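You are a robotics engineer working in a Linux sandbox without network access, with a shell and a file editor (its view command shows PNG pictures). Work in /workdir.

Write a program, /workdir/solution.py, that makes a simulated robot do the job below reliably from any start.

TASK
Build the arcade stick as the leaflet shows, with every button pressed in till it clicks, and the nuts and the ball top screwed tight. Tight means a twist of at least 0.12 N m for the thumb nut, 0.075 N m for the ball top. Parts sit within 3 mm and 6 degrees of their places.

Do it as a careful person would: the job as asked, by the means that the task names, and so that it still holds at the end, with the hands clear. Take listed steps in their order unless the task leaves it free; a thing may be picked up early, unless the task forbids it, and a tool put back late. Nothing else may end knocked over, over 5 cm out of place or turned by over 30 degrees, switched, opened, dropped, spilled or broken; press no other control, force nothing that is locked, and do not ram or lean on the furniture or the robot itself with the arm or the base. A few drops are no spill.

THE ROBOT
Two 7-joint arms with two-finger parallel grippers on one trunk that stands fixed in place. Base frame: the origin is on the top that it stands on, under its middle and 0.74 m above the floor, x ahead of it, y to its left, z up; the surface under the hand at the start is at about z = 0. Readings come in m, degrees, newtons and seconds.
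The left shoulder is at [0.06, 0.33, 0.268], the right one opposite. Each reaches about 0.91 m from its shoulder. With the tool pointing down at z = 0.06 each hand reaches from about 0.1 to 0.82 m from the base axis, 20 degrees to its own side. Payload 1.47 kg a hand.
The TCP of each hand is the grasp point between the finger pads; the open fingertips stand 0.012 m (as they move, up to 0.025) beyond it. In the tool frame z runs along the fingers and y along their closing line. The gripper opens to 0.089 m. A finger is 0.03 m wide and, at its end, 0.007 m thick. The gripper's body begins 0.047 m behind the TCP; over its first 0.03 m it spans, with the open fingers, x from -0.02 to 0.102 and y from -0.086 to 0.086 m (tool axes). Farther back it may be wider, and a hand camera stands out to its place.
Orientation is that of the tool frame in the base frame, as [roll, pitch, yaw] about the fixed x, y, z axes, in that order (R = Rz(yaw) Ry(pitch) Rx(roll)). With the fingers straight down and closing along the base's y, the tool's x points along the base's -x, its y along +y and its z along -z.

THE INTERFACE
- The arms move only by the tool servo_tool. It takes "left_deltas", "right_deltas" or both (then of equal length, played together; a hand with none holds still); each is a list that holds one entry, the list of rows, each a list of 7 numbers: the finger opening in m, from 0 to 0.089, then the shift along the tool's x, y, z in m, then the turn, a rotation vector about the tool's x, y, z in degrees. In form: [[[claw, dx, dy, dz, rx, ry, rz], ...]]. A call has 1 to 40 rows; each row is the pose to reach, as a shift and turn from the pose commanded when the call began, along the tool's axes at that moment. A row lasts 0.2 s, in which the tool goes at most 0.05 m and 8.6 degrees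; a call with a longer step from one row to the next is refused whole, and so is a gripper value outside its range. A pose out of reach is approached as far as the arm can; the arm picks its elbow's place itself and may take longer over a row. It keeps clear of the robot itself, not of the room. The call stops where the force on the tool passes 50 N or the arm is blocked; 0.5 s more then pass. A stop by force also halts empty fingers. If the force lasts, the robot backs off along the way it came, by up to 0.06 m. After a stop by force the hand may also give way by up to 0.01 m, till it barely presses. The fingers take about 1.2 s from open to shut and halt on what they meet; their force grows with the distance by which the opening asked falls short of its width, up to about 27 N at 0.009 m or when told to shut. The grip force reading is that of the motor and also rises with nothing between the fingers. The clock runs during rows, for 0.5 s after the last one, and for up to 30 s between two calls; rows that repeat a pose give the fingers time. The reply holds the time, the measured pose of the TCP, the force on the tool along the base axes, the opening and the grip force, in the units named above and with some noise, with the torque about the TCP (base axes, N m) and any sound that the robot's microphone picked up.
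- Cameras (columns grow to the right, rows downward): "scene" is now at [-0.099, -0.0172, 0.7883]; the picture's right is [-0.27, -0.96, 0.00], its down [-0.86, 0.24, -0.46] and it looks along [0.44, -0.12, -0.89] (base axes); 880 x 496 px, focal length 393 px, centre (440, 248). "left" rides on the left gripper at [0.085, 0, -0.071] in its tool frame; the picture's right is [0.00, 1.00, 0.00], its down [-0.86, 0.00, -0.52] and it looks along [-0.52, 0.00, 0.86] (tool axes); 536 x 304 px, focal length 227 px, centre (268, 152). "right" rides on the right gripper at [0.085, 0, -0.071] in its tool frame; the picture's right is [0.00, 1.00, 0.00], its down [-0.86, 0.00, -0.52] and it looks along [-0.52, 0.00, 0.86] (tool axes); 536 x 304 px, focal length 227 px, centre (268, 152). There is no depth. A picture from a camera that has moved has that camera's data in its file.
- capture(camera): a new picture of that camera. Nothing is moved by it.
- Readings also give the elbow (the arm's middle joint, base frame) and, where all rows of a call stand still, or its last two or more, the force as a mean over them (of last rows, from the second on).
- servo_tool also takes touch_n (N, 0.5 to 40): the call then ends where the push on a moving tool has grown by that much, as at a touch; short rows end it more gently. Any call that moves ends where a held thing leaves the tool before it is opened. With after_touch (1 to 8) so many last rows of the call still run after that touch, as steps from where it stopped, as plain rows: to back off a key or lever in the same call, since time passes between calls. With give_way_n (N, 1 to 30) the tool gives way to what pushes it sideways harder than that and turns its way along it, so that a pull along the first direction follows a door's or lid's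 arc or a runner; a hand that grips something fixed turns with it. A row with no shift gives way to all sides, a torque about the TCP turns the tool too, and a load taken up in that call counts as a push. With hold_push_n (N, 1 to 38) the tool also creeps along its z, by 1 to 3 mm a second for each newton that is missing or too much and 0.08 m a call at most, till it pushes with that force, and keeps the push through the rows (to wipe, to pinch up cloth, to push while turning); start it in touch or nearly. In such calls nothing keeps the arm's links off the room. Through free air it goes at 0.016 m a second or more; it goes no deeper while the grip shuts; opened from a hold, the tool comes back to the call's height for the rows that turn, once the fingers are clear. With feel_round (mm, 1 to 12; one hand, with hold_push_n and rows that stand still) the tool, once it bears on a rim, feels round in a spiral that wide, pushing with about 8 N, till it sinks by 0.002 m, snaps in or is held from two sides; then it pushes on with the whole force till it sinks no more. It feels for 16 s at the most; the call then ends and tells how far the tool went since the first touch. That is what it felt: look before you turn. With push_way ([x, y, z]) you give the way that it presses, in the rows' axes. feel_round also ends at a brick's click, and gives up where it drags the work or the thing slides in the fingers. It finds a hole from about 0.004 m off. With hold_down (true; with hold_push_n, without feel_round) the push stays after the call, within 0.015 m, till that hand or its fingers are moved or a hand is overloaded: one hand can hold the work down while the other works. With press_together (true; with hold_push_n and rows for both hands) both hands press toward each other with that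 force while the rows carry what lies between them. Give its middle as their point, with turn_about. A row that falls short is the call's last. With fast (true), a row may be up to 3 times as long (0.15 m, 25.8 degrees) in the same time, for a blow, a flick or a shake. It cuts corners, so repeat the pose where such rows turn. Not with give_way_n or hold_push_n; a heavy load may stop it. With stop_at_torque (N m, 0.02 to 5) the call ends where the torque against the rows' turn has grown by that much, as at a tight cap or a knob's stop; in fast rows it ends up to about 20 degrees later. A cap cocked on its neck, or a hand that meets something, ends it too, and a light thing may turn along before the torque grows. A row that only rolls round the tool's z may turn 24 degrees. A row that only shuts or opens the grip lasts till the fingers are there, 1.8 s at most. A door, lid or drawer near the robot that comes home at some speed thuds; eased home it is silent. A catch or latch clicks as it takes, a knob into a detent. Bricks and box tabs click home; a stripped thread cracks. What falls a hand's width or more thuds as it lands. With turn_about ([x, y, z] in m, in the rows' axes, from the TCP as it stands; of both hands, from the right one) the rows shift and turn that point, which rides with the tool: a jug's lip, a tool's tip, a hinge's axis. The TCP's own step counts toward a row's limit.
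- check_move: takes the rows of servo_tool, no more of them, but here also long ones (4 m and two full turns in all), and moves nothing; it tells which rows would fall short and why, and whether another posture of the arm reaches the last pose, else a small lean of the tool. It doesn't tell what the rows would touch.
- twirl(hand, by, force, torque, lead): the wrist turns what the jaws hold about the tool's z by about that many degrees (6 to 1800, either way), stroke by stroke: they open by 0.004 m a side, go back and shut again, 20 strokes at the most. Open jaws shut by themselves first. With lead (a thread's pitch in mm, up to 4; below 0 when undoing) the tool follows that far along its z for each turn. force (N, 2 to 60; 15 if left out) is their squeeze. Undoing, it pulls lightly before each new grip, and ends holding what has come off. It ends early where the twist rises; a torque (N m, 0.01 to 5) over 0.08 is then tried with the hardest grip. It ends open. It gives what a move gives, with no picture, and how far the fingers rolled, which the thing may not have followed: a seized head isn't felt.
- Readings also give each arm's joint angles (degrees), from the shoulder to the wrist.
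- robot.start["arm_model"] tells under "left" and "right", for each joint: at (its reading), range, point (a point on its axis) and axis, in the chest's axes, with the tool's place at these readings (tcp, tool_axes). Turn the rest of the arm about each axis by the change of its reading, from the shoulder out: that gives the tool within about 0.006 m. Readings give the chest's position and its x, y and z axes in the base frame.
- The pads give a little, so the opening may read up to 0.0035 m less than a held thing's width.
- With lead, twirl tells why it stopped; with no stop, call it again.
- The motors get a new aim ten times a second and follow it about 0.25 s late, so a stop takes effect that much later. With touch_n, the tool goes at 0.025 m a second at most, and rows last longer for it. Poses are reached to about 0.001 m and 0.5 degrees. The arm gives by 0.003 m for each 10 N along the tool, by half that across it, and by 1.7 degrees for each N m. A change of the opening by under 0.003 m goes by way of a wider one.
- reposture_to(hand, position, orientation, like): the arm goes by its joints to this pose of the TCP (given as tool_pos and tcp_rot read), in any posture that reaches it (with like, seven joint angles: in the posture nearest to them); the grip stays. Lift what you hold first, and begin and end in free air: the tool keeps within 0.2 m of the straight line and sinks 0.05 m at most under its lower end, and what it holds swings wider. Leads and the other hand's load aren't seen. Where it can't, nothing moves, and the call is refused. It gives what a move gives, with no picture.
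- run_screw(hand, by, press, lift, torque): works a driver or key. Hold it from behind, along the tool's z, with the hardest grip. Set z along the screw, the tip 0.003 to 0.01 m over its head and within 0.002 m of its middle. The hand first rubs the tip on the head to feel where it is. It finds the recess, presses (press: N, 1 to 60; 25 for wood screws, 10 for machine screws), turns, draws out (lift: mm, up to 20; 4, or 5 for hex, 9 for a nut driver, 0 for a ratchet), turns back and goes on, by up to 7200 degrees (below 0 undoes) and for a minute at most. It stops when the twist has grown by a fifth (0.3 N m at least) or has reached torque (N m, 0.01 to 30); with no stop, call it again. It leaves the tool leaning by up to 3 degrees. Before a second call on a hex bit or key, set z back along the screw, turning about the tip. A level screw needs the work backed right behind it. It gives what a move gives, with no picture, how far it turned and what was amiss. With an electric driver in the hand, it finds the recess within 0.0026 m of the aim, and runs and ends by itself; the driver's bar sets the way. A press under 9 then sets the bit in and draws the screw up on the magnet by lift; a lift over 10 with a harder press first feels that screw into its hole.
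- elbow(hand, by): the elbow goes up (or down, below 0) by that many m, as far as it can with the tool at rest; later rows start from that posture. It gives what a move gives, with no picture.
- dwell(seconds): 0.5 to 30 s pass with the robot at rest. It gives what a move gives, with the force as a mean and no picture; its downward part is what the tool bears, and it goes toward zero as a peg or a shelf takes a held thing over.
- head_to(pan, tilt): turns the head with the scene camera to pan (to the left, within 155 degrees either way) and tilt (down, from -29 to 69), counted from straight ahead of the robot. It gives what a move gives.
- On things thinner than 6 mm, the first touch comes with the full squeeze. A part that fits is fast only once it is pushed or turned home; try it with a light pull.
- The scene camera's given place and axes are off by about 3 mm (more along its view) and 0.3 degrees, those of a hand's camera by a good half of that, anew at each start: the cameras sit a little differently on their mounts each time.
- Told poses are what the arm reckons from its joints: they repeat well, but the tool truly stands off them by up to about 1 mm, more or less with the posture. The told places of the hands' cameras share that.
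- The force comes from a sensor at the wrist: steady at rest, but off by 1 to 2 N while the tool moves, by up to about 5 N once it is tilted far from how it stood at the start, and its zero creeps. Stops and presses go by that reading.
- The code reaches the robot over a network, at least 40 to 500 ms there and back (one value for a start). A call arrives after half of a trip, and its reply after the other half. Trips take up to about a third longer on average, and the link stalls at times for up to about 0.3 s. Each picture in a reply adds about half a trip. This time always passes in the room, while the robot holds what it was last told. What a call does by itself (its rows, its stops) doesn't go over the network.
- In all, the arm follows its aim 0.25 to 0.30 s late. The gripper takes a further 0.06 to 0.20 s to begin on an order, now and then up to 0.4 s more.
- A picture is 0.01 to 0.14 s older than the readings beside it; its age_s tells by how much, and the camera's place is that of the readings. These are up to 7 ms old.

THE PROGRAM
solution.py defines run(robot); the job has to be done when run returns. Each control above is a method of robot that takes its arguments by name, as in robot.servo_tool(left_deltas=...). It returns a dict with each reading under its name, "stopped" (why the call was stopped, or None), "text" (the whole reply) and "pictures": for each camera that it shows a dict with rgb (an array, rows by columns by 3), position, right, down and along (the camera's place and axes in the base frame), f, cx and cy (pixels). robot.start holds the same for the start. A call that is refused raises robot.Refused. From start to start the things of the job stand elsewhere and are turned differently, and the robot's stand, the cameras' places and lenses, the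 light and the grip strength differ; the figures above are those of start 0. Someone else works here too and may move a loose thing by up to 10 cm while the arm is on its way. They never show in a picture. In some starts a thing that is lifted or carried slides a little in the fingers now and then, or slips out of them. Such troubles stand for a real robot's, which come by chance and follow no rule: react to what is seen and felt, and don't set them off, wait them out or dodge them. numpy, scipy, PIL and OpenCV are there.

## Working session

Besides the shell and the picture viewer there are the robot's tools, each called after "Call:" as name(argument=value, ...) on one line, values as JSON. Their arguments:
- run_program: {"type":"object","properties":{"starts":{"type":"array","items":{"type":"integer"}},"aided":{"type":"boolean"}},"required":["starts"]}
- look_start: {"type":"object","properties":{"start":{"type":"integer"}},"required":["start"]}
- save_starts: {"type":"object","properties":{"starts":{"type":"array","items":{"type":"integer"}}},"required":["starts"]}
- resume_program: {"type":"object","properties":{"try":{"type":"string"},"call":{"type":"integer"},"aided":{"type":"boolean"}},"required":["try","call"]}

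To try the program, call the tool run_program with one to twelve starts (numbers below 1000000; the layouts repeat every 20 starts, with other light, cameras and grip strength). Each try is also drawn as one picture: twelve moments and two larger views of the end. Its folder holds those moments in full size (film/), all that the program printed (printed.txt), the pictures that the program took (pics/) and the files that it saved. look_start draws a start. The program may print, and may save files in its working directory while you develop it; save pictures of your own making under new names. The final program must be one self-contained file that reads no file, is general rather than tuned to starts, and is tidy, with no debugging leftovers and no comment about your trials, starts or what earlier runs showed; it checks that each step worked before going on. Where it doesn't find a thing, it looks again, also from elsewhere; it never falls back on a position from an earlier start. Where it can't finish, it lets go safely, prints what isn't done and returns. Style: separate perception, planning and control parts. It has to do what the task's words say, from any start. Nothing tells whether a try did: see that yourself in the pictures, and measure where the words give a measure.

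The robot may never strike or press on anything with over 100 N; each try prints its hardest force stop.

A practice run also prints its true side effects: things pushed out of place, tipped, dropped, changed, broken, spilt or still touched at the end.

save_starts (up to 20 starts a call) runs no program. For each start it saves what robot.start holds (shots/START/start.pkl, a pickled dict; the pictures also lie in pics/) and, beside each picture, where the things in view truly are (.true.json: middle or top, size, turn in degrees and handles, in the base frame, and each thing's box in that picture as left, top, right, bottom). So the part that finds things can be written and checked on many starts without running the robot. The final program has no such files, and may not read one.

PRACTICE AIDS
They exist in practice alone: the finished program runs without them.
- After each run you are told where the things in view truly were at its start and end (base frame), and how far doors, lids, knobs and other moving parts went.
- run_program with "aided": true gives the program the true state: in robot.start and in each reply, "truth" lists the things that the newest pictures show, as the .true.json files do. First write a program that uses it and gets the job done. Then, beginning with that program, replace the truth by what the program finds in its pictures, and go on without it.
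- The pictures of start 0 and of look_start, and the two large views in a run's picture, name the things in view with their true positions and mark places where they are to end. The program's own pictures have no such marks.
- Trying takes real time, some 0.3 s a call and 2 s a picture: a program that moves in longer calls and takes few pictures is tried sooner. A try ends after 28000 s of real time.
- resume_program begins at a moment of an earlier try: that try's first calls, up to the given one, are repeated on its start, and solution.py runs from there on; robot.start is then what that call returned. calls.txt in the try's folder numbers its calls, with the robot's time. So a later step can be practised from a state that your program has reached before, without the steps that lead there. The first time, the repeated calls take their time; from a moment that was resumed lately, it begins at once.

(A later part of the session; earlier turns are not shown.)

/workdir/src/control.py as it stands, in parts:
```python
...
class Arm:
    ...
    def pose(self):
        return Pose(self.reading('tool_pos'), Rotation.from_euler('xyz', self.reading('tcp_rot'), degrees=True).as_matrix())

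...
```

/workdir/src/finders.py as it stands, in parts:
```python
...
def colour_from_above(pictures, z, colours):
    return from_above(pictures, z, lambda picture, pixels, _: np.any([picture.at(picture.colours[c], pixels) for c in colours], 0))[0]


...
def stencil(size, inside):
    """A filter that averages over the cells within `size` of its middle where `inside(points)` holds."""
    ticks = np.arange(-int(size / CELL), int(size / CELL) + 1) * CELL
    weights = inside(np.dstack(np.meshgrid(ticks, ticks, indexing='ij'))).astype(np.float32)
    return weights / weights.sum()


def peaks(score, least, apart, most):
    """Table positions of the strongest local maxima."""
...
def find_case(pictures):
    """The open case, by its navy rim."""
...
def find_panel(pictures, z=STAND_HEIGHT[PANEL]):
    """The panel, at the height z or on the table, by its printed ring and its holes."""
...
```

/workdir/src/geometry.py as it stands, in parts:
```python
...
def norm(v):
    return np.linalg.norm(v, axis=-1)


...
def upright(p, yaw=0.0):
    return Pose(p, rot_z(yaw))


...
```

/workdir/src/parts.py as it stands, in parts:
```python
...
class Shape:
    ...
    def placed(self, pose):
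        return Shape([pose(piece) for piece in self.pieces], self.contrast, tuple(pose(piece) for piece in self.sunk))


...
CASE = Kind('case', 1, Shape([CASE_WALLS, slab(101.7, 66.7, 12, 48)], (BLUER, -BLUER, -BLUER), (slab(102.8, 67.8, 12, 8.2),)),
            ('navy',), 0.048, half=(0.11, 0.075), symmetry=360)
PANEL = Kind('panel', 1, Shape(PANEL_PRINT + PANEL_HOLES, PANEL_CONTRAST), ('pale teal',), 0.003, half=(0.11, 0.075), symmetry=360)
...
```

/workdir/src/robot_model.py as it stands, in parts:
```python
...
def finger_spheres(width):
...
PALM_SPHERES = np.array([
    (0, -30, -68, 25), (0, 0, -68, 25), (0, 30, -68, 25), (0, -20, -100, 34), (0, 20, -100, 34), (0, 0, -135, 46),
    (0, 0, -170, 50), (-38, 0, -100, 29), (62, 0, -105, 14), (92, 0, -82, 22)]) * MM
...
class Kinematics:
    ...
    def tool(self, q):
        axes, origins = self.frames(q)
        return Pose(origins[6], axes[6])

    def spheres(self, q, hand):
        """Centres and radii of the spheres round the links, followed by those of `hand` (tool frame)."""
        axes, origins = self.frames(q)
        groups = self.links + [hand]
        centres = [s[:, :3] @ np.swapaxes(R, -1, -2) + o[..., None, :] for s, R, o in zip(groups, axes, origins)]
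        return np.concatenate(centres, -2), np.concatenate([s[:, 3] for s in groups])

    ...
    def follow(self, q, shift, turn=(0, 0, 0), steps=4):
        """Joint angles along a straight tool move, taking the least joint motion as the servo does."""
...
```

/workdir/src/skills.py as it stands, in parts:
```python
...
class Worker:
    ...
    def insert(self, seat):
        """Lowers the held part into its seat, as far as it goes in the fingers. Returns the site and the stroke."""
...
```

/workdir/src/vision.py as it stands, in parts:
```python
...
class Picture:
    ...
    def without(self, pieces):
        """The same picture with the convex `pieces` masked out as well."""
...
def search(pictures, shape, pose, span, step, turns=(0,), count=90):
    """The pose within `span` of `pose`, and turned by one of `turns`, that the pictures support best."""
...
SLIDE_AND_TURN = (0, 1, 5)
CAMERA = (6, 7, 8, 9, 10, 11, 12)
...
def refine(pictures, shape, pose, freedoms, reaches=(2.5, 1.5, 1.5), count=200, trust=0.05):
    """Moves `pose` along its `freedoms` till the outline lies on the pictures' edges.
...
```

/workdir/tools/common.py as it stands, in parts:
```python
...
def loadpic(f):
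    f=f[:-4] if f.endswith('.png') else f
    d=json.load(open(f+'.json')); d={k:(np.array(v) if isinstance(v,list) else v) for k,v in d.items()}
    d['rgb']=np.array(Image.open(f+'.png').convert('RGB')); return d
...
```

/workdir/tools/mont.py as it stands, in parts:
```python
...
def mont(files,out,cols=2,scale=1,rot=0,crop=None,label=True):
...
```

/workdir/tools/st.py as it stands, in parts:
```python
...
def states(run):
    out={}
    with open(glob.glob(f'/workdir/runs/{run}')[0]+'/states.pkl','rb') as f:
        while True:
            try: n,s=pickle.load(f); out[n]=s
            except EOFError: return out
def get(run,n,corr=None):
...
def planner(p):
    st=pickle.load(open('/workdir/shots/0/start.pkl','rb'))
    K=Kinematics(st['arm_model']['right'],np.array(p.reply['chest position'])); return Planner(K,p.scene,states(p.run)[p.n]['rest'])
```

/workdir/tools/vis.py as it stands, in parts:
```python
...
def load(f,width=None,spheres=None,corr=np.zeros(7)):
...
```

```bash
cd /workdir && cat tools/st.py tools/lay.py tools/ed.py tools/digest.sh tools/mont.py tools/build.py; ls runs | tail -8; ls runs/028_start65/pics | head -60; cat runs/028_start65/log.txt | head -70
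```

```text
import sys,os; sys.path.insert(0,'/workdir/tools'); sys.path.insert(0,'/workdir/src'); os.chdir('/tmp')
from vis import draw,save,loadpic,glob,time
from job import *
import pickle,functools
np.set_printoptions(precision=2,suppress=True,linewidth=190)
KN={k.name:k for k in LOOSE_KINDS+[PANEL,CASE]}
@functools.lru_cache(None)
def states(run):
    out={}
    with open(glob.glob(f'/workdir/runs/{run}')[0]+'/states.pkl','rb') as f:
        while True:
            try: n,s=pickle.load(f); out[n]=s
            except EOFError: return out
def get(run,n,corr=None):
    S=states(run); s=S[n]; r=s['reply']
    files=sorted(glob.glob(f'/workdir/runs/{run}/pics/*_right.png'),key=lambda f:int(os.path.basename(f).split('_')[0]))
    files=files[len(files)-len(S):]; f=files[sorted(S).index(n)]
    tool=Pose(r['right_tool_pos'],Rotation.from_euler('xyz',r['right_tcp_rot'],degrees=True).as_matrix())
    p=Picture(loadpic(f),S[max(S)]['correction'] if corr is None else corr,np.vstack([s['rest'],s['spheres']]),[tool(x) for x in finger_pieces(r['right_width'])])
    sc=Scene(Room(*s['room'])); sc.case=s['case'] and Pose(*s['case']); sc.mounted=[(KN[k],Pose(x)) for k,x in s['mounted']]
    sc.loose=[Part(KN[a[0]],Pose(a[1],a[2]),*a[3:]) for a in s['loose']]; sc.stands=[Solid(**d) for d in s['stands']]
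    p.scene,p.tool,p.reply,p.file,p.n,p.run=sc,tool,r,f,n,run; p.load=s['load'] and Load(KN[s['load'][0]],Pose(*s['load'][1:]))
    return p
def planner(p):
    st=pickle.load(open('/workdir/shots/0/start.pkl','rb'))
    K=Kinematics(st['arm_model']['right'],np.array(p.reply['chest position'])); return Planner(K,p.scene,states(p.run)[p.n]['rest'])
import sys; sys.path.insert(0,'/workdir/tools')
from st import *
RUNS={int(r[-2:])%20:r for r in [os.path.basename(x) for x in sorted(glob.glob('/workdir/runs/02[237]_start*')+glob.glob('/workdir/runs/028_start*'))]}
def after_survey(run):
    S=states(run); return next(n for n in sorted(S) if len(S[n]['loose'])>8)
if __name__=='__main__':
    for l,r in sorted(RUNS.items()):
        s=states(r)[after_survey(r)]; names=[a[0] for a in s['loose']]
        off={k.name:names.count(k.name)-k.count for k in LOOSE_KINDS if names.count(k.name)!=k.count}
        near=[(a[0][:6],*(a[1][:2]*1000).round().astype(int).tolist(),int(1000*norm(a[1][:2]-ARM_FOOT.centre))) for a in s['loose'] if norm(a[1][:2]-ARM_FOOT.centre)<.14]
        print(l,round(s['room'][0],3),round(s['case'][0][1]-s['room'][0],3),[round(x[2],3) for x in s['room'][1]],off,near)
def edit(path,pairs):
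    path='/workdir/src/'+path; s=open(path).read()
    for a,b in pairs:
        if isinstance(a,tuple):
            assert s.count(a[0])==1,(path,a[0],s.count(a[0])); i=s.index(a[0]); j=s.index(a[1],i) if a[1] else len(s); s=s[:i]+b+s[j:]
        else:
            assert s.count(a)==1,(path,a,s.count(a)); s=s.replace(a,b)
    open(path,'w').write(s)
#!/bin/bash
for d in "$@"; do echo "== $d"; grep -E "TROUBLE|DOUBT|DROP|refused|posture off|not there|replan|sink short|leant|thud|crack|force on the tool passed|leaning|hardest" $d/log.txt | cut -c1-170 | head -${N:-24}; tail -1 $d/printed.txt | cut -c1-200; done
import sys
from PIL import Image, ImageDraw
def mont(files,out,cols=2,scale=1,rot=0,crop=None,label=True):
    ims=[]
    for f in files:
        im=Image.open(f).convert('RGB')
        if crop: im=im.crop(crop)
        if rot: im=im.rotate(rot)
        im=im.resize((int(im.width*scale),int(im.height*scale)),Image.LANCZOS)
        if label: ImageDraw.Draw(im).text((2,2),f.split('/')[-1][:-4],fill=(255,255,0))
        ims.append(im)
    w=max(i.width for i in ims);h=max(i.height for i in ims)
    W=Image.new('RGB',(w*cols,h*((len(ims)+cols-1)//cols)))
    for i,im in enumerate(ims): W.paste(im,((i%cols)*w,(i//cols)*h))
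    W.save(out)
if __name__=='__main__':
    import argparse
    a=argparse.ArgumentParser(); a.add_argument('files',nargs='+'); a.add_argument('-o',default='/workdir/view/m.png'); a.add_argument('-c',type=int,default=2); a.add_argument('-s',type=float,default=1); a.add_argument('-r',type=int,default=0); a.add_argument('-k',default=None)
    a=a.parse_args(); mont(a.files,a.o,a.c,a.s,a.r,tuple(map(int,a.k.split(','))) if a.k else None)
"""build.py [dev] : concatenates src into solution.py; without 'dev' strips the DEV lines."""
import sys,re
dev='dev' in sys.argv
order='geometry robot_model parts vision finders scene planning grasps control skills job'.split()
head='"""Builds the arcade stick with the right arm, guided by its hand camera and its sense of touch."""\n'
out=[]
for name in order:
    lines=open(f'/workdir/src/{name}.py').read().split('\n')
    lines=[l for l in lines if not re.match(r'from (%s) import \*'%'|'.join(order),l)]
    if not dev: lines=[l for l in lines if not l.rstrip().endswith('# DEV')]
    out.append('\n'.join(lines).strip('\n'))
text=head+'\n\n\n'.join(out)+'\n'
for a in sys.argv[1:]:
    if a.endswith('.py'): text+='\n\n'+open(a).read()
compile(text,'solution.py','exec')
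open('/workdir/solution.py','w').write(text); print(len(text.split('\n')),'lines')
027_start55
027_start56
027_start57
027_start58
028_start65
028_start68
028_start76
028_start79
000_left.json
000_left.png
000_right.json
000_right.png
000_scene.json
000_scene.png
006_right.json
006_right.png
012_right.json
012_right.png
016_right.json
016_right.png
020_right.json
020_right.png
023_right.json
023_right.png
027_right.json
027_right.png
032_right.json
032_right.png
037_right.json
037_right.png
041_right.json
041_right.png
045_right.json
045_right.png
050_right.json
050_right.png
053_right.json
053_right.png
058_right.json
058_right.png
062_right.json
062_right.png
067_right.json
067_right.png
071_right.json
071_right.png
075_right.json
075_right.png
082_right.json
082_right.png
086_right.json
086_right.png
089_right.json
089_right.png
094_right.json
094_right.png
098_right.json
098_right.png
103_right.json
103_right.png
106_right.json
106_right.png
111_right.json
111_right.png
115_right.json
115_right.png
118_right.json
118_right.png
  picture 5 9.8 [ 366.4 -300.   345.3] [-92. -42.  68. 102.  22. 122. 148.]
  picture 10 16.4 [363.7 -74.6 185.3] [-91.  28. 141. 151. -61.  48.  93.]
  picture 13 20.1 [ 369.  -292.3  185.3] [-123.   55.  146.  166.  -64.   64.   93.]
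  picture 16 24.7 [ 436.1 -544.3  185.3] [-153.  -32.  118.  100.   10.   90.  141.]
  picture 19 29.6 [ 175.9 -545.   185.3] [-69. -27.  24. 149. -12.  77. 136.]
  picture 22 33.5 [ 222.9 -309.3  169.4] [-64. -33.  64. 144.  17.  99. 159.]
  picture 26 43.0 [176.1 -75.  185.3] [ -80.   28.  131.  144.    5.   73. -124.]
TROUBLE the case and the panel were not both found 26
  picture 30 49.7 [ 365.7 -300.1  345.4] [ -84.   36.  112.  103.  -16.  118. -144.]
  picture 33 54.2 [435.8 -74.8 185.1] [  -9.   28.   44.   96.   -1.   89. -144.]
  picture 36 58.3 [ 436.4 -309.7  185.6] [ -64.   37.   80.  109.  -24.   96. -152.]
  picture 40 64.1 [ 364.1 -544.7  185.2] [-49. -29.   7. 159.  45.  34. -77.]
  picture 43 67.9 [ 103.9 -544.5  185.2] [ -88.  -52.  -20.  166.   16.   70. -106.]
  picture 47 74.7 [ 223.2 -309.9  169.8] [-104.   39.  112.  144.  -16.   99. -148.]
  picture 50 78.2 [175.8 -74.5 185.1] [ -89.   24.  139.  144.   10.   73. -129.]
  picture 54 86.7 [234.8 -35.9 141.8] [ -69.   28.  129.  149.  -27.   52. -149.]
  picture 57 90.6 [234.9 -35.8 141.7] [-89.  20. 148. 150. -14.  49. -50.]
  picture 60 94.5 [235.  -35.7 141.7] [-93.  20. 152. 150. -12.  48.  59.]
TROUBLE the panel was not seen well enough to set the camera by 61
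  picture 66 106.0 [ 365.9 -300.4  345.6] [ -84.   36.  111.  103.  -16.  118. -145.]
  picture 69 110.5 [436.3 -74.6 185.6] [  -8.   28.   43.   96.   -1.   89. -144.]
  picture 72 114.7 [ 435.7 -309.5  185.1] [ -65.   37.   81.  109.  -24.   96. -152.]
  picture 76 120.2 [ 364.  -544.2  185.3] [-53. -30.  11. 159.  48.  36. -78.]
  picture 79 123.9 [ 104.  -544.3  185. ] [ -88.  -52.  -20.  166.   16.   70. -106.]
  picture 83 130.5 [ 222.8 -309.5  169.2] [-104.   40.  112.  145.  -16.   99. -147.]
  picture 86 134.9 [176.3 -74.8 185.5] [ -89.   25.  139.  144.   10.   73. -129.]
  picture 90 143.5 [235.3 -35.5 142.2] [ -60.   34.  120.  148.  -36.   56. -143.]
  picture 93 147.6 [235.6 -35.7 142.1] [-80.  23. 139. 149. -19.  50. -46.]
  picture 96 151.4 [235.7 -35.6 142.1] [-91.  20. 150. 150. -13.  48.  59.]
TROUBLE the panel was not seen well enough to set the camera by 97
  picture 102 163.8 [ 366.2 -299.7  345.3] [ -84.   36.  111.  103.  -16.  118. -145.]
  picture 105 168.2 [435.6 -74.3 184.9] [  -9.   28.   44.   96.   -1.   89. -144.]
  picture 108 172.3 [ 436.1 -309.5  185.5] [ -64.   37.   80.  109.  -24.   96. -152.]
  picture 112 177.8 [ 363.8 -544.8  184.9] [-48. -29.   6. 160.  45.  34. -77.]
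  picture 115 181.6 [ 103.7 -544.9  185.1] [ -88.  -52.  -20.  166.   16.   70. -106.]
  picture 119 188.2 [ 223.  -309.9  169.8] [-104.   39.  112.  144.  -16.   99. -148.]
  picture 122 191.8 [175.8 -74.3 185.2] [ -89.   24.  140.  144.   10.   73. -129.]
  picture 126 200.1 [234.6 -35.5 141.8] [ -60.   34.  120.  148.  -36.   56. -142.]
  picture 129 204.0 [235.  -35.2 142.1] [-80.  23. 139. 149. -19.  50. -46.]
  picture 132 207.9 [234.3 -35.4 141.8] [-92.  20. 151. 150. -13.  49.  60.]
TROUBLE the panel was not seen well enough to set the camera by 133
```

```bash
cd /workdir && sed -i "s#+glob.glob('/workdir/runs/028_start\*')##" tools/lay.py && P=runs/028_start65/pics && python3 tools/mont.py $P/012_right.png $P/032_right.png $P/062_right.png $P/067_right.png $P/071_right.png $P/075_right.png -c 2 -s 1.3 -o view/m.png
```

```text
(no output)
```

View /workdir/view/m.png

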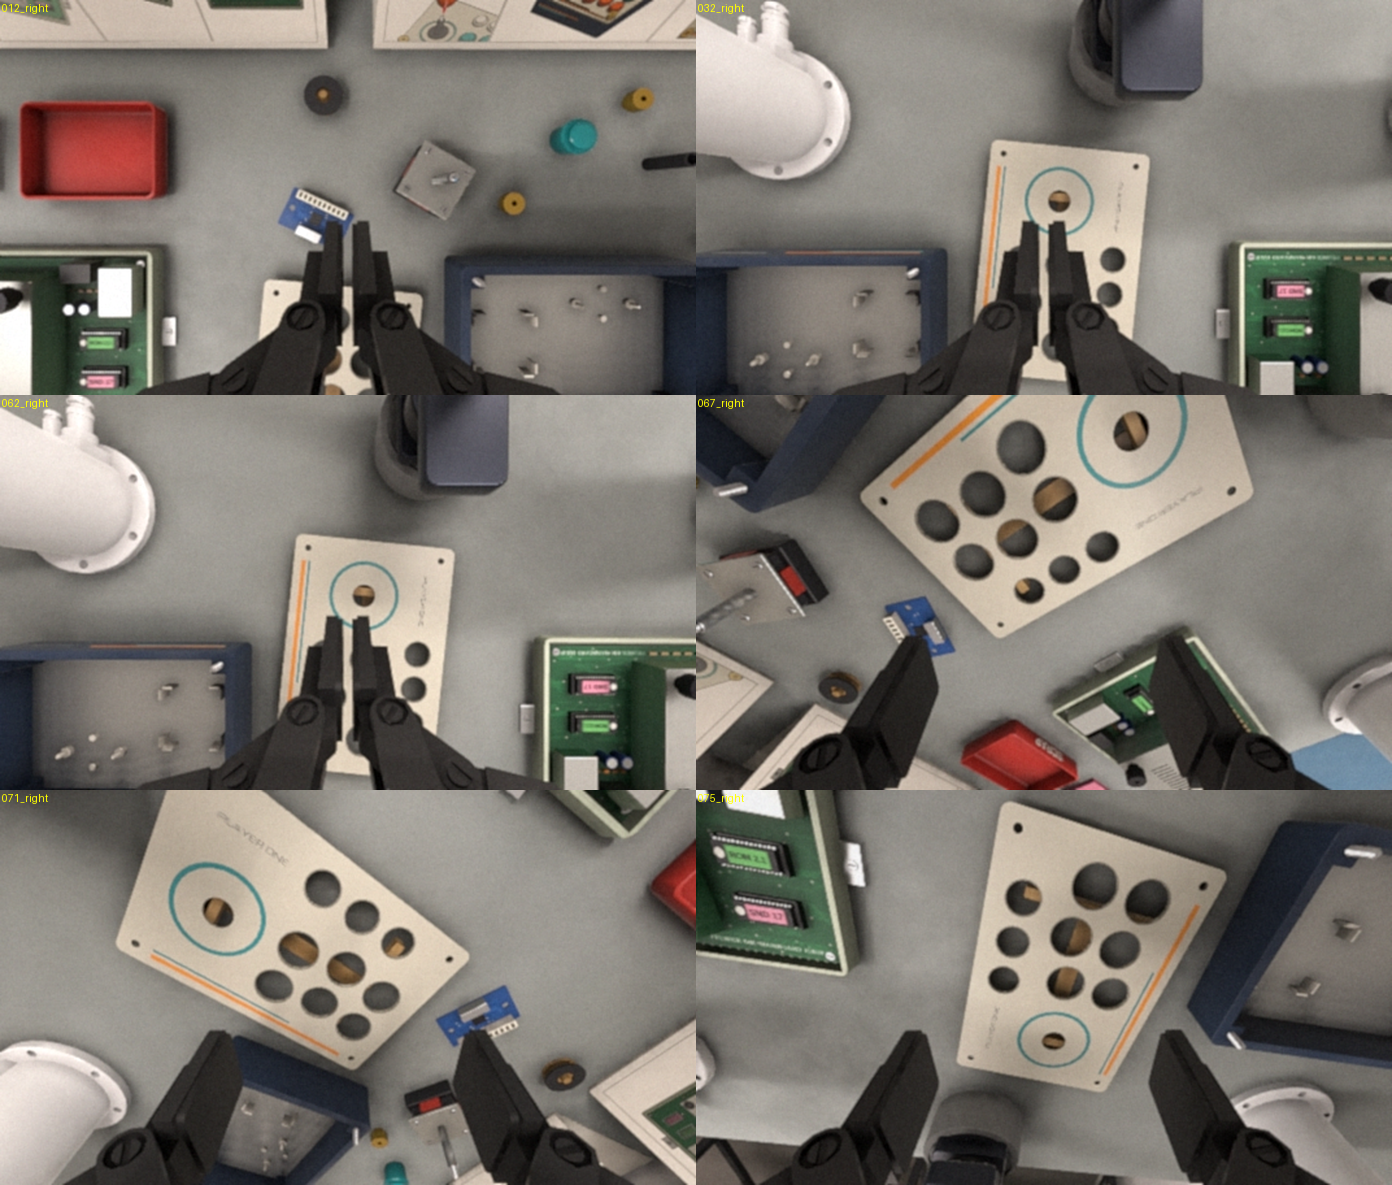

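```bash
cd /workdir && cat > /tmp/a.py <<'E'
import sys; sys.path.insert(0,'/workdir/tools')
from st import *
run='028_start65'
for ns in ((5,10,13,16,19,22,26),(30,33,36,40,43,47,50),(54,57,60)):
    P=[get(run,n) for n in ns]
    z=.012
    teal = colour_from_above(P, z + PANEL.height, PANEL.colours)
    ring = sum(weight * stencil(0.046, lambda xy: np.abs(norm(xy) - radius) < 0.003) for radius, weight in ((0.021, -0.6), (0.031, 1), (0.041, -0.6)))
    sc=cv2.filter2D(teal,-1,ring); print(ns, sc.max(), peaks(sc,.05,.05,3))
    c=find_case(P); print('case',c and (c.pose.p,c.quality))
    f=find_panel(P); print('panel',f and (f.pose.p,f.pose.yaw,f.quality))
p=get(run,57)
hsv=cv2.cvtColor(p.rgb,cv2.COLOR_RGB2HSV)
print(hsv[110,122:140]); 
raw=np.asarray(loadpic(p.file)['rgb'],np.float32); print(raw[110,126:134], np.median(p.rgb/np.maximum(cv2.GaussianBlur(raw,(0,0),.7),1),axis=(0,1)))
E
python3 /tmp/a.py
```

```text
(5, 10, 13, 16, 19, 22, 26) 0.32481062 [array([ 0.14, -0.06,  0.  ]), array([ 0.57, -0.29,  0.  ]), array([ 0.62, -0.31,  0.  ])]
case None
panel (array([ 0.2 , -0.06,  0.01]), -5.699613714097137, 0.5773739427345276)
(30, 33, 36, 40, 43, 47, 50) 0.29356062 [array([ 0.14, -0.06,  0.  ]), array([ 0.49, -0.31,  0.  ]), array([ 0.58, -0.2 ,  0.  ])]
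case (array([ 0.27, -0.28,  0.  ]), 0.3600175308766079)
panel (array([ 0.2 , -0.06,  0.01]), -5.957084468464108, 0.5262190178365111)
(54, 57, 60) 0.48579547 [array([ 0.15, -0.06,  0.  ]), array([ 0.47, -0.31,  0.  ]), array([ 0.47, -0.25,  0.  ])]
case None
panel None
[[ 25.58   0.1  145.15]
 [ 23.12   0.1  145.74]
 [ 22.62   0.1  145.19]
 [ 24.57   0.1  144.28]
 [ 25.61   0.1  144.3 ]
 [ 29.72   0.11 144.14]
 [ 33.63   0.1  143.88]
 [ 32.32   0.1  144.77]
 [ 31.22   0.11 145.21]
 [ 30.8    0.1  144.49]
 [ 31.23   0.1  143.47]
 [ 30.61   0.1  143.69]
 [ 30.52   0.1  143.76]
 [ 30.29   0.11 144.46]
 [ 28.99   0.11 145.29]
 [ 29.73   0.09 142.85]
 [ 38.88   0.05 135.78]
 [149.84   0.04 124.39]]
[[197. 182. 166.]
 [197. 182. 162.]
 [196. 185. 163.]
 [199. 186. 166.]
 [200. 187. 166.]
 [200. 186. 166.]
 [196. 183. 163.]
 [198. 184. 165.]] [0.73 0.74 0.79]
```

```bash
cd /workdir && cat tools/vis.py | head -40; cat runs/028_start65/pics/071_right.json; cat runs/023_start45/pics/071_right.json 2>/dev/null; grep -h calibration runs/02[2378]*/log.txt | cut -c1-150; cat > /tmp/a.py <<'E'
import sys; sys.path.insert(0,'/workdir/tools')
from st import *
run='028_start65'
P=[get(run,n) for n in (54,57,60)]
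pose=upright((.203,-.06,.012),-5.8)
for i,p in enumerate(P):
    f=refine([p],PANEL.shape,pose,SLIDE_AND_TURN,(8,5,3,2,1.5)); print(f.pose.p*1000,f.pose.yaw,f.quality)
f=refine(P,PANEL.shape,pose,SLIDE_AND_TURN+CAMERA,(8,5,3,2,1.5,1.5),count=400); print(f.pose.p*1000,f.pose.yaw,f.quality,P[0].correction)
E
python3 /tmp/a.py
```

```text
import sys; sys.path.insert(0,'/workdir/tools'); sys.path.insert(0,'/workdir/src')
from common import loadpic, save
from vision import *
import glob,json,time
np.set_printoptions(precision=4,suppress=True,linewidth=170)
def load(f,width=None,spheres=None,corr=np.zeros(7)):
    s=loadpic(f); fingers=()
    if width is not None:
        cam=Pose(s['position'],np.column_stack([s['right'],s['down'],s['along']])); tool=cam@CAMERA_IN_TOOL.inverse()
        fingers=[tool(p) for p in finger_pieces(width)]
    base=np.vstack([HEAD_POLE[:12]]+[sphere_chain((60,y,20),(60,y,260),52) for y in (330,-330)]+[np.array([[0.06,y,0.0,0.066]]) for y in (.33,-.33)])
    p=Picture(s,corr,base if spheres is None else spheres,fingers); p.name=f
    if width is not None: p.tool=tool
    return p
def draw(p,items,k=2,crop=None,mask=True):
    im=np.clip(p.rgb*1.15,0,255); 
    if mask: im[~p.clear]=im[~p.clear]*0.6+[50,0,50]
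    im=cv2.resize(im.astype('u1'),None,fx=k,fy=k,interpolation=cv2.INTER_CUBIC); al=[]
    for kind,pose,label in items:
        e=outline(p,kind.shape,pose,200); uv=p.project(pose(e.points)); al.append(uv)
        off,ok=nearest_edges(p,e,uv,1.5)
        for a,o in zip(uv,ok): cv2.circle(im,tuple(np.round(((np.clip(a,-2000,2000)+.5)*k-.5)*16).astype(int)),12,(0,255,0) if o else (255,0,0),-1,cv2.LINE_AA,4)
        if label: cv2.putText(im,label,tuple(((np.clip(uv.min(0),0,2000))*k).astype(int)),0,0.4,(255,255,0))
    if crop:
        uv=np.vstack(al); c=((uv.min(0)+uv.max(0))/2*k); im=cv2.getRectSubPix(im,(crop,crop),tuple(map(float,c)))
    return im
{"position": [0.1919, 0.0381, 0.2119], "right": [0.8648, 0.5022, 0.0006], "down": [0.4296, -0.7404, 0.5169], "along": [0.26, -0.4467, -0.856], "f": 226.9, "cx": 268.0, "cy": 152.0, "age_s": 0.021}{"position": [0.4131, 0.0329, 0.1904], "right": [0.9027, -0.4303, 0.0015], "down": [-0.3676, -0.7694, 0.5223], "along": [-0.2235, -0.4721, -0.8528], "f": 226.9, "cx": 268.0, "cy": 152.0, "age_s": 0.022}calibration [-0.17  0.63  2.21 -0.05 -0.01 -0.01  0.12] [283.05 131.79  12.  ] 3.032558292889451 0.8467362868959198 0.8790658882402002
calibration [-0.21  0.1  -0.88  0.13  0.03  0.02  0.18] [195.76  62.73  12.  ] -18.932642521407313 0.8870031804176863 0.8899082568807339
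calibration [ 0.9  -0.63 -0.92 -0.    0.09  0.04 -0.05] [ 223.57 -146.22   12.  ] 2.1668322000252047 0.8734224862903774 0.8765638031693077
calibration [-0.23 -0.01 -3.23  0.1  -0.04 -0.02 -0.12] [ 196.2  -105.67   12.  ] -25.56738056315563 0.9198114250113657 0.9046822742474916
calibration [-1.04  1.08  1.15 -0.08  0.02  0.03  0.07] [177.62 -56.81  12.  ] -5.546020411410501 0.8633439437334217 0.88
calibration [-0.71 -0.7   0.46  0.06 -0.05 -0.02  0.11] [202.93 -60.94  12.  ] -5.861694825923527 0.8997737157761362 0.8940783986655546
calibration [-0.55  0.11  1.17  0.03 -0.    0.01  0.04] [293.48  28.39  12.  ] 3.5546129362745464 0.923287859225407 0.8678304239401496
calibration [-0.08  0.24  1.5   0.07  0.06  0.03  0.13] [230.37 168.58  12.  ] -27.42117730272615 0.8869955394999505 0.88
calibration [-1.12 -1.99 -3.22  0.02  0.01  0.03 -0.23] [ 246.49 -113.62   12.  ] -6.01874400508474 0.9292403474645665 0.9050791007493755
calibration [-1.49 -0.28 -0.7   0.01 -0.07 -0.01 -0.13] [195.63  47.41  12.  ] 5.353324113105127 0.920220568949849 0.8914858096828047
calibration [-0.28  0.81 -1.   -0.13 -0.01  0.   -0.16] [ 224.22 -163.72   12.  ] -2.908445118346404 0.9026622354590357 0.8882402001668057
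calibration [-0.93 -1.43  1.11  0.04 -0.12 -0.06  0.11] [ 190.9  -125.72   12.  ] 0.7197286466359524 0.9141031184474784 0.8983333333333333
calibration [ 0.5  -0.45 -2.76  0.02  0.08  0.04 -0.21] [211.21 146.33  12.  ] -4.8450985124042845 0.8747262206066039 0.9157631359466222
calibration [ 0.18  1.12 -3.41 -0.1   0.11  0.07 -0.3 ] [273.44 -36.58  12.  ] 1.3602053536311944 0.9266647450388833 0.8857381150959133
calibration [-0.15 -0.47  0.66 -0.01 -0.05 -0.03 -0.05] [246.65 195.84  12.  ] -0.5446092804757668 0.8791698886351137 0.9466221851542952
calibration [ 0.06  0.1   2.37 -0.04  0.03  0.02  0.08] [ 197.97 -163.34   12.  ] -5.510161843581641 0.885010658272726 0.8766666666666667
calibration [-1.56 -0.16  0.45  0.05 -0.03  0.01  0.1 ] [252.41 -25.74  12.  ] -14.257814661062483 0.9159657304811314 0.9248747913188647
calibration [ 0.41  1.21  1.05 -0.19  0.05  0.03 -0.13] [200.33  97.38  12.  ] -6.813522997020191 0.9324223081253418 0.8935993349958438
calibration [ 1.15  0.52  0.16  0.1  -0.01 -0.02  0.18] [232.79 -63.7   12.  ] 5.0853554276193895 0.8417358510855966 0.8863826232247285
calibration [-0.29 -0.56  2.21 -0.03 -0.02 -0.   -0.01] [294.37  29.49  12.  ] 3.880302563375026 0.8945872933377153 0.8694929343308395
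calibration [-1.85 -0.98 -1.03 -0.15  0.04  0.05 -0.12] [252.98 -25.78  12.  ] -14.484422016967327 0.9229243832787289 0.9190317195325542
calibration [ 0.08 -0.44  1.77  0.06 -0.01 -0.01  0.12] [232.34 169.64  12.  ] -27.16146454686346 0.9177772398635884 0.8989983305509182
[202.9  -59.69  12.  ] -4.882205488055667 0.4039930763965466
[202.64 -56.77  12.  ] -6.074141320390381 0.4273533700319146
[203.44 -57.08  12.  ] -5.7376736069651075 0.45966134263028935
[203.12 -59.49  12.  ] -5.730717803854191 0.8699538934805245 [ 0.18  2.   -3.58  0.04 -0.02 -0.02 -0.18]
```

```bash
cd /workdir && sed -n '/STEP panel/,$p' runs/028_start76/log.txt | cut -c1-200 | head -60; cat > /tmp/a.py <<'E'
import sys; sys.path.insert(0,'/workdir/tools')
from st import *
from mont import mont
run='028_start76'
S=sorted(states(run)); print(S)
fs=[get(run,n).file for n in S if 60<=n<=100][-8:]
print(fs)
mont(fs,'/workdir/view/m.png',3,0.9)
E
python3 /tmp/a.py
```

```text
STEP panel (0, 0) 75 122.6
 approach panel [252.98 -25.78  12.  ]  3.8 0.0085
  picture 79 128.4 [254.7 -17.  129.8] [  -5.   15.   47.  126.   22.   73. -140.]
   seen [253.45 -26.06  12.  ] -0.0 1.37 TRUE [253, -26, 14] yaw -14.0 tilt 0 z [0.012, 0.015]
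   grip 0.0596 [0.06 0.48 0.85]
  picture 86 138.4 [ 384.1 -278.1  153.9] [ -45.  -11.   29.  145.   46.   72. -139.]
   case [ 264.53 -279.29] -90.03 0.03 0.34
  picture 89 141.9 [ 296.3 -296.3  255.5] [  11.  -24.  -14.  135.    9.   96. -152.]
  picture 92 145.7 [ 375.3 -217.7  255.6] [  34.   -8.  -26.  121.   15.   91. -144.]
  picture 95 148.7 [ 362.  -391.1  255. ] [  18.  -16.  -39.  126.   10.   90. -140.]
TROUBLE the case is not to be seen 95
  picture 98 152.2 [ 383.9 -278.7  154.1] [  17.  -12.  -31.  146.   37.   65. -132.]
   case [ 264.51 -279.35] -90.03 0.05 0.35
  picture 101 155.6 [ 300.1 -279.5  255.9] [  66.  -30.  -49.  130.   -9.  100. -153.]
  picture 104 159.0 [ 380.4 -199.7  255.9] [ 113.  -28.  -84.  112.  -10.   98. -143.]
  picture 107 162.8 [ 380.9 -358.8  256.4] [  92.  -40.  -77.  113.  -25.  108. -152.]
TROUBLE the case is not to be seen 107
  picture 110 167.2 [ 384.5 -278.3  154.4] [  33.  -15.  -47.  147.   33.   63. -128.]
   case [ 264.57 -279.29] -90.2 0.03 0.34
  picture 113 170.3 [ 301.2 -279.1  255.4] [  66.  -30.  -49.  130.   -9.  100. -153.]
  picture 116 174.6 [ 380.4 -198.9  255.3] [ 113.  -28.  -84.  112.  -10.   98. -143.]
  picture 119 177.7 [ 380.  -359.2  255.5] [  92.  -40.  -77.  113.  -26.  108. -152.]
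TROUBLE the case is not to be seen 119
  picture 122 182.1 [ 383.3 -278.8  154. ] [  33.  -15.  -47.  147.   32.   62. -128.]
   case [ 264.55 -279.38] -90.06 0.06 0.35
  picture 125 185.4 [ 301.2 -279.5  255.3] [  66.  -30.  -50.  130.   -9.  100. -153.]
  picture 128 188.9 [ 380.7 -199.1  255.6] [ 113.  -28.  -84.  112.  -10.   98. -143.]
  picture 131 192.0 [ 381.4 -358.9  255.7] [  92.  -40.  -77.  113.  -26.  108. -152.]
TROUBLE the case is not to be seen 131
     # 132 reposture_to 194.7 ['stopped (right hand): the held thing left the tool'] [-0.8 -1.2 -1.9]
   posture off [ 114.8   -7.5 -101.   131.3   25.9   71.3 -134.2] [ 139.   -3. -131.  140.   55.   51. -129.]
[5, 10, 13, 16, 19, 22, 26, 30, 33, 36, 41, 48, 54, 59, 66, 74, 79, 86, 89, 92, 95, 98, 101, 104, 107, 110, 113, 116, 119, 122, 125, 128, 131]
['/workdir/runs/028_start76/pics/082_right.png', '/workdir/runs/028_start76/pics/092_right.png', '/workdir/runs/028_start76/pics/098_right.png', '/workdir/runs/028_start76/pics/106_right.png', '/workdir/runs/028_start76/pics/110_right.png', '/workdir/runs/028_start76/pics/113_right.png', '/workdir/runs/028_start76/pics/117_right.png', '/workdir/runs/028_start76/pics/120_right.png']
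```

View /workdir/view/m.png

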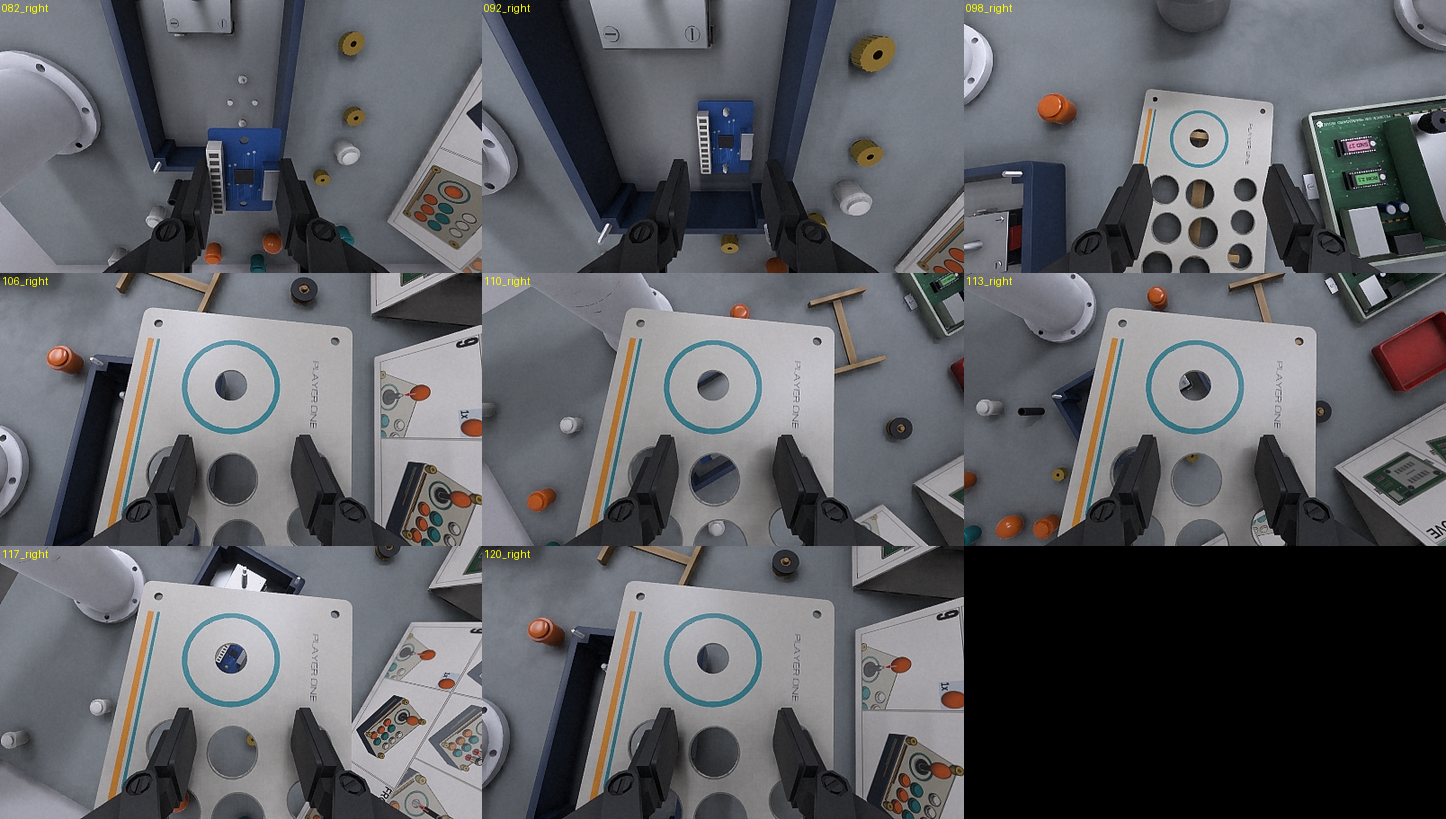

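```bash
cd /workdir && sed -n '/STEP lever/,/STEP panel/p' runs/028_start76/log.txt | cut -c1-200; cat > /tmp/a.py <<'E'
import sys; sys.path.insert(0,'/workdir/tools')
from st import *
run='028_start76'
for n in (74,79,86,98,110,122):
    p=get(run,n); sc=p.scene
    q=p.without(p.load.kind.shape.placed(p.tool@p.load.in_hand).pieces) if p.load else p
    t=time.time()
    s=search([q],CASE.shape,sc.case,0.03,0.0015,np.arange(-6,6.1,1),count=200)
    f=refine([q],CASE.shape,s,SLIDE_AND_TURN,(3.5,2.5,1.5,1.5),count=400)
    print(n,sc.case.p*1000,f.pose.p*1000,round(f.pose.yaw,2),round(f.quality,2),round(f.seen,2),round(time.time()-t,1))
E
python3 /tmp/a.py; tail -5 runs/028_start76/calls.txt | cut -c1-250
```

```text
STEP lever unit [-58  -6] 37 56.3
 approach lever unit [ 491.66 -154.52    0.  ]  1.4 0.014
  picture 41 70.0 [ 491.7 -155.1  142.6] [-101.  -10.  122.  125.   11.   50.  -74.]
   seen [ 492.2  -154.56    0.  ] 0.1 0.98 TRUE [492, -154, 42] yaw -2.0 tilt 0 z [0.0, 0.083]
   grip 0.052 [0.4  0.56 0.63]
 hover lever unit 2.6 0.0
  picture 48 81.2 [ 259.7 -221.8  177.9] [-125.   55.  155.  164.  -22.   70.  -42.]
      held0 [-0.21  0.18  0.  ] 0.77 slid [-0.21 -0.05 -0.24] 0.77
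   held [ 0.18 -0.21 -0.  ] [ 259.19 -222.19  130.3 ] 0.1 lean 0.1 0.77 0.77 TRUE [259, -222, 172] yaw 0.0 tilt 0 z [0.13, 0.213]
   case [ 264.65 -279.86] -90.02 0.69 0.58
     # 50 servo_tool 85.8 ['stopped in row 7 touch'] [-0.1 -0.2 -1.8]
   left 0.1 [-0.08  0.47] TRUE [259, -222, 50] yaw 0.0 tilt 0 z [0.008, 0.091]
  picture 54 89.0 [ 259.2 -221.1   95.6] [-124.   45.  146.  173.  -31.   51.  -39.]
   case [ 264.41 -279.32] -90.03 0.73 0.6
   sits lever unit [ 0.48 -1.09] 0.62 1.0 colour 0.23
STEP encoder board [40 30] 55 90.6
 approach encoder board [ 417.04 -174.1     0.  ]  1.7 0.014
  picture 59 94.5 [ 416.7 -174.1  120.4] [-110.    8.  134.  143.   -9.   43.  -58.]
   seen [ 417.22 -174.04    0.  ] 0.2 1.07 TRUE [417, -174, 6] yaw -91.0 tilt 0 z [0.0, 0.011]
   grip 0.04 [ 0.28 -0.16  0.61]
 hover encoder board 9.0 0.0
  picture 66 104.2 [ 294.6 -319.7  156.2] [-139.   57.  142.  165.  -33.   69.  -59.]
      held0 [-0.41 -0.15  0.  ] 0.71 slid [-0.44 -0.03  0.17] 0.71
   held [-0.15 -0.41 -0.  ] [ 293.99 -319.7   130.1 ] -90.1 lean 1.4 0.71 0.81 TRUE [294, -320, 136] yaw -90.0 tilt 0 z [0.13, 0.141]
   case [ 264.49 -279.33] -90.1 0.73 0.45
     # 68 servo_tool 109.3 ["right hand out of reach, approached as far as the arm can: row 5 (row 5: the arm would meet the robot's body; short by 0.003 m and 0.0 degrees)"] [0.2 0.  0.1]
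   left 2.7 [ 0.68 -0.22] TRUE [296, -319, 21] yaw -90.0 tilt 0 z [0.016, 0.027]
     # 69 servo_tool 110.3 ["right hand out of reach, approached as far as the arm can: row 2 (row 2: the arm would meet the robot's body; short by 0.004 m and 0.0 degrees)"] [ 0.3 -0.4 -0.3]
   left 2.8 [ 0.68 -0.12] TRUE [296, -319, 21] yaw -90.0 tilt 0 z [0.016, 0.027]
     # 70 servo_tool 117.4 ['the right tool went since the first touch: [0.0015, -0.0002, -0.0002]', 'stopped in row 2 (right hand): it sank and bears again, or is held from two sides'] [-0.3 -1.   1.
  picture 74 121.0 [ 307.2 -323.7   78.9] [-149.   35.  143.  171.  -31.   43.  -67.]
   case [ 264.52 -279.26] -89.99 0.03 0.4
   sits encoder board [ 2.52 -0.11] 0.12 0.96 colour 0.45
   DOUBT TRUE [307, -323, 19] yaw -89.0 tilt 0 z [0.013, 0.024]
STEP panel (0, 0) 75 122.6
74 [ 264.49 -279.33    0.  ] [ 276.7  -284.36    0.  ] -89.58 0.67 0.4 0.4
79 [ 264.49 -279.33    0.  ] [ 276.06 -283.11    0.  ] -89.97 0.61 0.22 0.4
86 [ 264.49 -279.33    0.  ] [ 283.83 -284.65    0.  ] -89.64 0.59 0.3 0.4
98 [ 264.49 -279.33    0.  ] [ 276.54 -284.47    0.  ] -89.49 0.56 0.32 0.4
110 [ 264.49 -279.33    0.  ] [ 276.1  -284.31    0.  ] -89.56 0.55 0.32 0.4
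122 [ 264.49 -279.33    0.  ] [ 276.27 -284.44    0.  ] -89.54 0.57 0.32 0.4
128 188.9 s capture
129 191.0 s reposture_to
130 192.0 s dwell
131 192.1 s capture
132 194.7 s reposture_to
```

```bash
cd /workdir && grep -h "robot's body\|out of reach" runs/0*/log.txt runs/0*/printed.txt 2>/dev/null | cut -c1-220 | sort | uniq -c | head -20; grep -n "refused\|TROUBLE" runs/028_start79/log.txt | cut -c1-200 | head -30; cat > /tmp/a.py <<'E'
import sys; sys.path.insert(0,'/workdir/tools')
from st import *
p=get('028_start76',66); P=planner(p); K=P.kin
def gaps(q,width):
    hand=np.vstack([PALM_SPHERES,finger_spheres(width)]); c,r=K.spheres(q,hand)
    lo=np.r_[K.link_of,np.full(len(PALM_SPHERES),6),np.full(len(hand)-len(PALM_SPHERES),7)]
    out={}
    for a in range(4):
        for b in range(a+2,8):
            d=(norm(c[lo==a][:,None]-c[lo==b])-r[lo==a][:,None]-r[lo==b]).min()
            if d<.06: out[a,b]=round(d*1000)
    return out
q=np.array(p.reply['right_joint angles'])
for qq in K.follow(q,np.array([0,0,-.115]),steps=6): print(qq.round(),K.tool(qq).p*1000,gaps(qq,.04))
p=get('028_start76',48);q=np.array(p.reply['right_joint angles'])
for qq in K.follow(q,np.array([0,0,-.122]),steps=6): print(qq.round(),K.tool(qq).p*1000,gaps(qq,.052))
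for q in ([106,58,-118,168,15,91,127], [99,45,-109,164,9,90,136]): q=np.array(q,float); print(q,K.tool(q).p*1000,K.tool(q).tilt,gaps(q,.047))
print(K.low,K.high)
E
python3 /tmp/a.py
```

```text
      1      # 68 servo_tool 109.3 ["right hand out of reach, approached as far as the arm can: row 5 (row 5: the arm would meet the robot's body; short by 0.003 m and 0.0 degrees)"] [0.2 0.  0.1]
      1      # 69 servo_tool 110.3 ["right hand out of reach, approached as far as the arm can: row 2 (row 2: the arm would meet the robot's body; short by 0.004 m and 0.0 degrees)"] [ 0.3 -0.4 -0.3]
110:   refused [  4. -23.  19. 146. -72.  -9.   9.] [ -14.  -31.   37.  147. -109.  -35.   48.]
234:TROUBLE the teal button could not be taken 480
281:   refused [ 103.   65. -132.  120.   24.   99.  102.] [ 106.   58. -118.  168.   15.   91.  127.]
282:   refused [ 102.   64. -124.  144.   21.   96.  112.] [ 106.   58. -118.  168.   15.   91.  127.]
283:   refused [ 102.   65. -120.  156.   20.   95.  116.] [ 106.   58. -118.  168.   15.   91.  127.]
284:   refused [ 101.   65. -117.  162.   20.   94.  118.] [ 106.   58. -118.  168.   15.   91.  127.]
285:TROUBLE it found no way there; nothing moved 584
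286:   refused [ 102.   67. -120.  160.   17.   97.  117.] [ 112.   51. -126.  169.    9.   89.  135.]
287:   refused [ 104.   62. -120.  164.   16.   94.  122.] [ 112.   51. -126.  169.    9.   89.  135.]
288:   refused [ 105.   61. -120.  166.   15.   93.  124.] [ 112.   51. -126.  169.    9.   89.  135.]
289:   refused [ 105.   60. -119.  167.   15.   92.  125.] [ 112.   51. -126.  169.    9.   89.  135.]
290:TROUBLE it found no way there; nothing moved 588
291:   refused [ 105.   64. -124.  165.   11.   97.  122.] [ 103.   64. -114.  168.   19.   93.  121.]
292:   refused [ 103.   65. -118.  166.   16.   96.  120.] [ 103.   64. -114.  168.   19.   93.  121.]
293:   refused [ 103.   65. -118.  166.   16.   96.  120.] [ 103.   65. -116.  167.   17.   94.  121.]
294:   refused [ 101.   68. -115.  166.   18.   96.  118.] [ 103.   65. -116.  167.   17.   94.  121.]
295:TROUBLE it found no way there; nothing moved 591
296:   refused [  96.   64. -125.  149.   18.  101.  103.] [  99.   45. -109.  164.    9.   90.  136.]
297:   refused [  95.   58. -115.  156.   16.   96.  116.] [  99.   45. -109.  164.    9.   90.  136.]
298:   refused [  95.   56. -110.  160.   15.   94.  123.] [  99.   45. -109.  164.    9.   90.  136.]
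299:   refused [  95.   54. -108.  161.   14.   93.  126.] [  99.   45. -109.  164.    9.   90.  136.]
300:TROUBLE it found no way there; nothing moved 596
[-139.   57.  142.  165.  -33.   69.  -59.] [ 294.25 -319.87  155.95] {(1, 3): 34, (1, 4): 59}
[-139.   55.  140.  167.  -36.   65.  -58.] [ 294.23 -319.9   136.78] {(1, 3): 34, (1, 4): 50}
[-140.   52.  138.  169.  -38.   61.  -58.] [ 294.2  -319.93  117.61] {(1, 3): 34, (1, 4): 41}
[-140.   49.  135.  170.  -41.   56.  -58.] [ 294.17 -319.99   98.43] {(0, 4): 56, (0, 5): 51, (1, 3): 29, (1, 4): 34}
[-140.   44.  132.  172.  -43.   50.  -57.] [ 294.15 -320.06   79.26] {(0, 4): 47, (0, 5): 41, (1, 3): 22, (1, 4): 27}
[-139.   39.  128.  173.  -46.   44.  -57.] [ 294.15 -320.18   60.1 ] {(0, 4): 39, (0, 5): 33, (1, 3): 16, (1, 4): 20, (1, 5): 54}
[-137.   32.  125.  173.  -48.   37.  -56.] [ 294.19 -320.36   40.95] {(0, 4): 34, (0, 5): 27, (1, 3): 10, (1, 4): 15, (1, 5): 48}
[-125.   55.  155.  164.  -22.   70.  -42.] [ 259.2  -222.21  177.05] {(1, 3): 34}
[-125.   54.  154.  167.  -23.   66.  -41.] [ 259.18 -222.23  156.72] {(1, 3): 34}
[-126.   52.  152.  169.  -25.   61.  -41.] [ 259.15 -222.26  136.38] {(1, 3): 34, (1, 4): 58}
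[-126.   49.  150.  171.  -27.   56.  -41.] [ 259.13 -222.31  116.04] {(1, 3): 33, (1, 4): 50}
[-127.   45.  149.  173.  -28.   51.  -41.] [ 259.12 -222.36   95.69] {(0, 4): 58, (0, 5): 58, (1, 3): 33, (1, 4): 42}
[-127.   40.  147.  175.  -30.   44.  -41.] [ 259.12 -222.42   75.34] {(0, 4): 49, (0, 5): 49, (1, 3): 31, (1, 4): 36}
[-127.   33.  145.  176.  -32.   37.  -40.] [ 259.14 -222.51   54.97] {(0, 4): 43, (0, 5): 42, (1, 3): 26, (1, 4): 31}
[ 106.   58. -118.  168.   15.   91.  127.] [  96.31 -411.69  134.55] 131.9653667613217 {(0, 6): 15, (0, 7): 7, (1, 3): 34}
[  99.   45. -109.  164.    9.   90.  136.] [  93.16 -411.41  134.25] 121.0418318745026 {(0, 6): 22, (0, 7): 6, (1, 3): 34}
[-175. -116. -175.   -3. -175.  -95. -175.] [175. 118. 175. 181. 175. 178. 175.]
```

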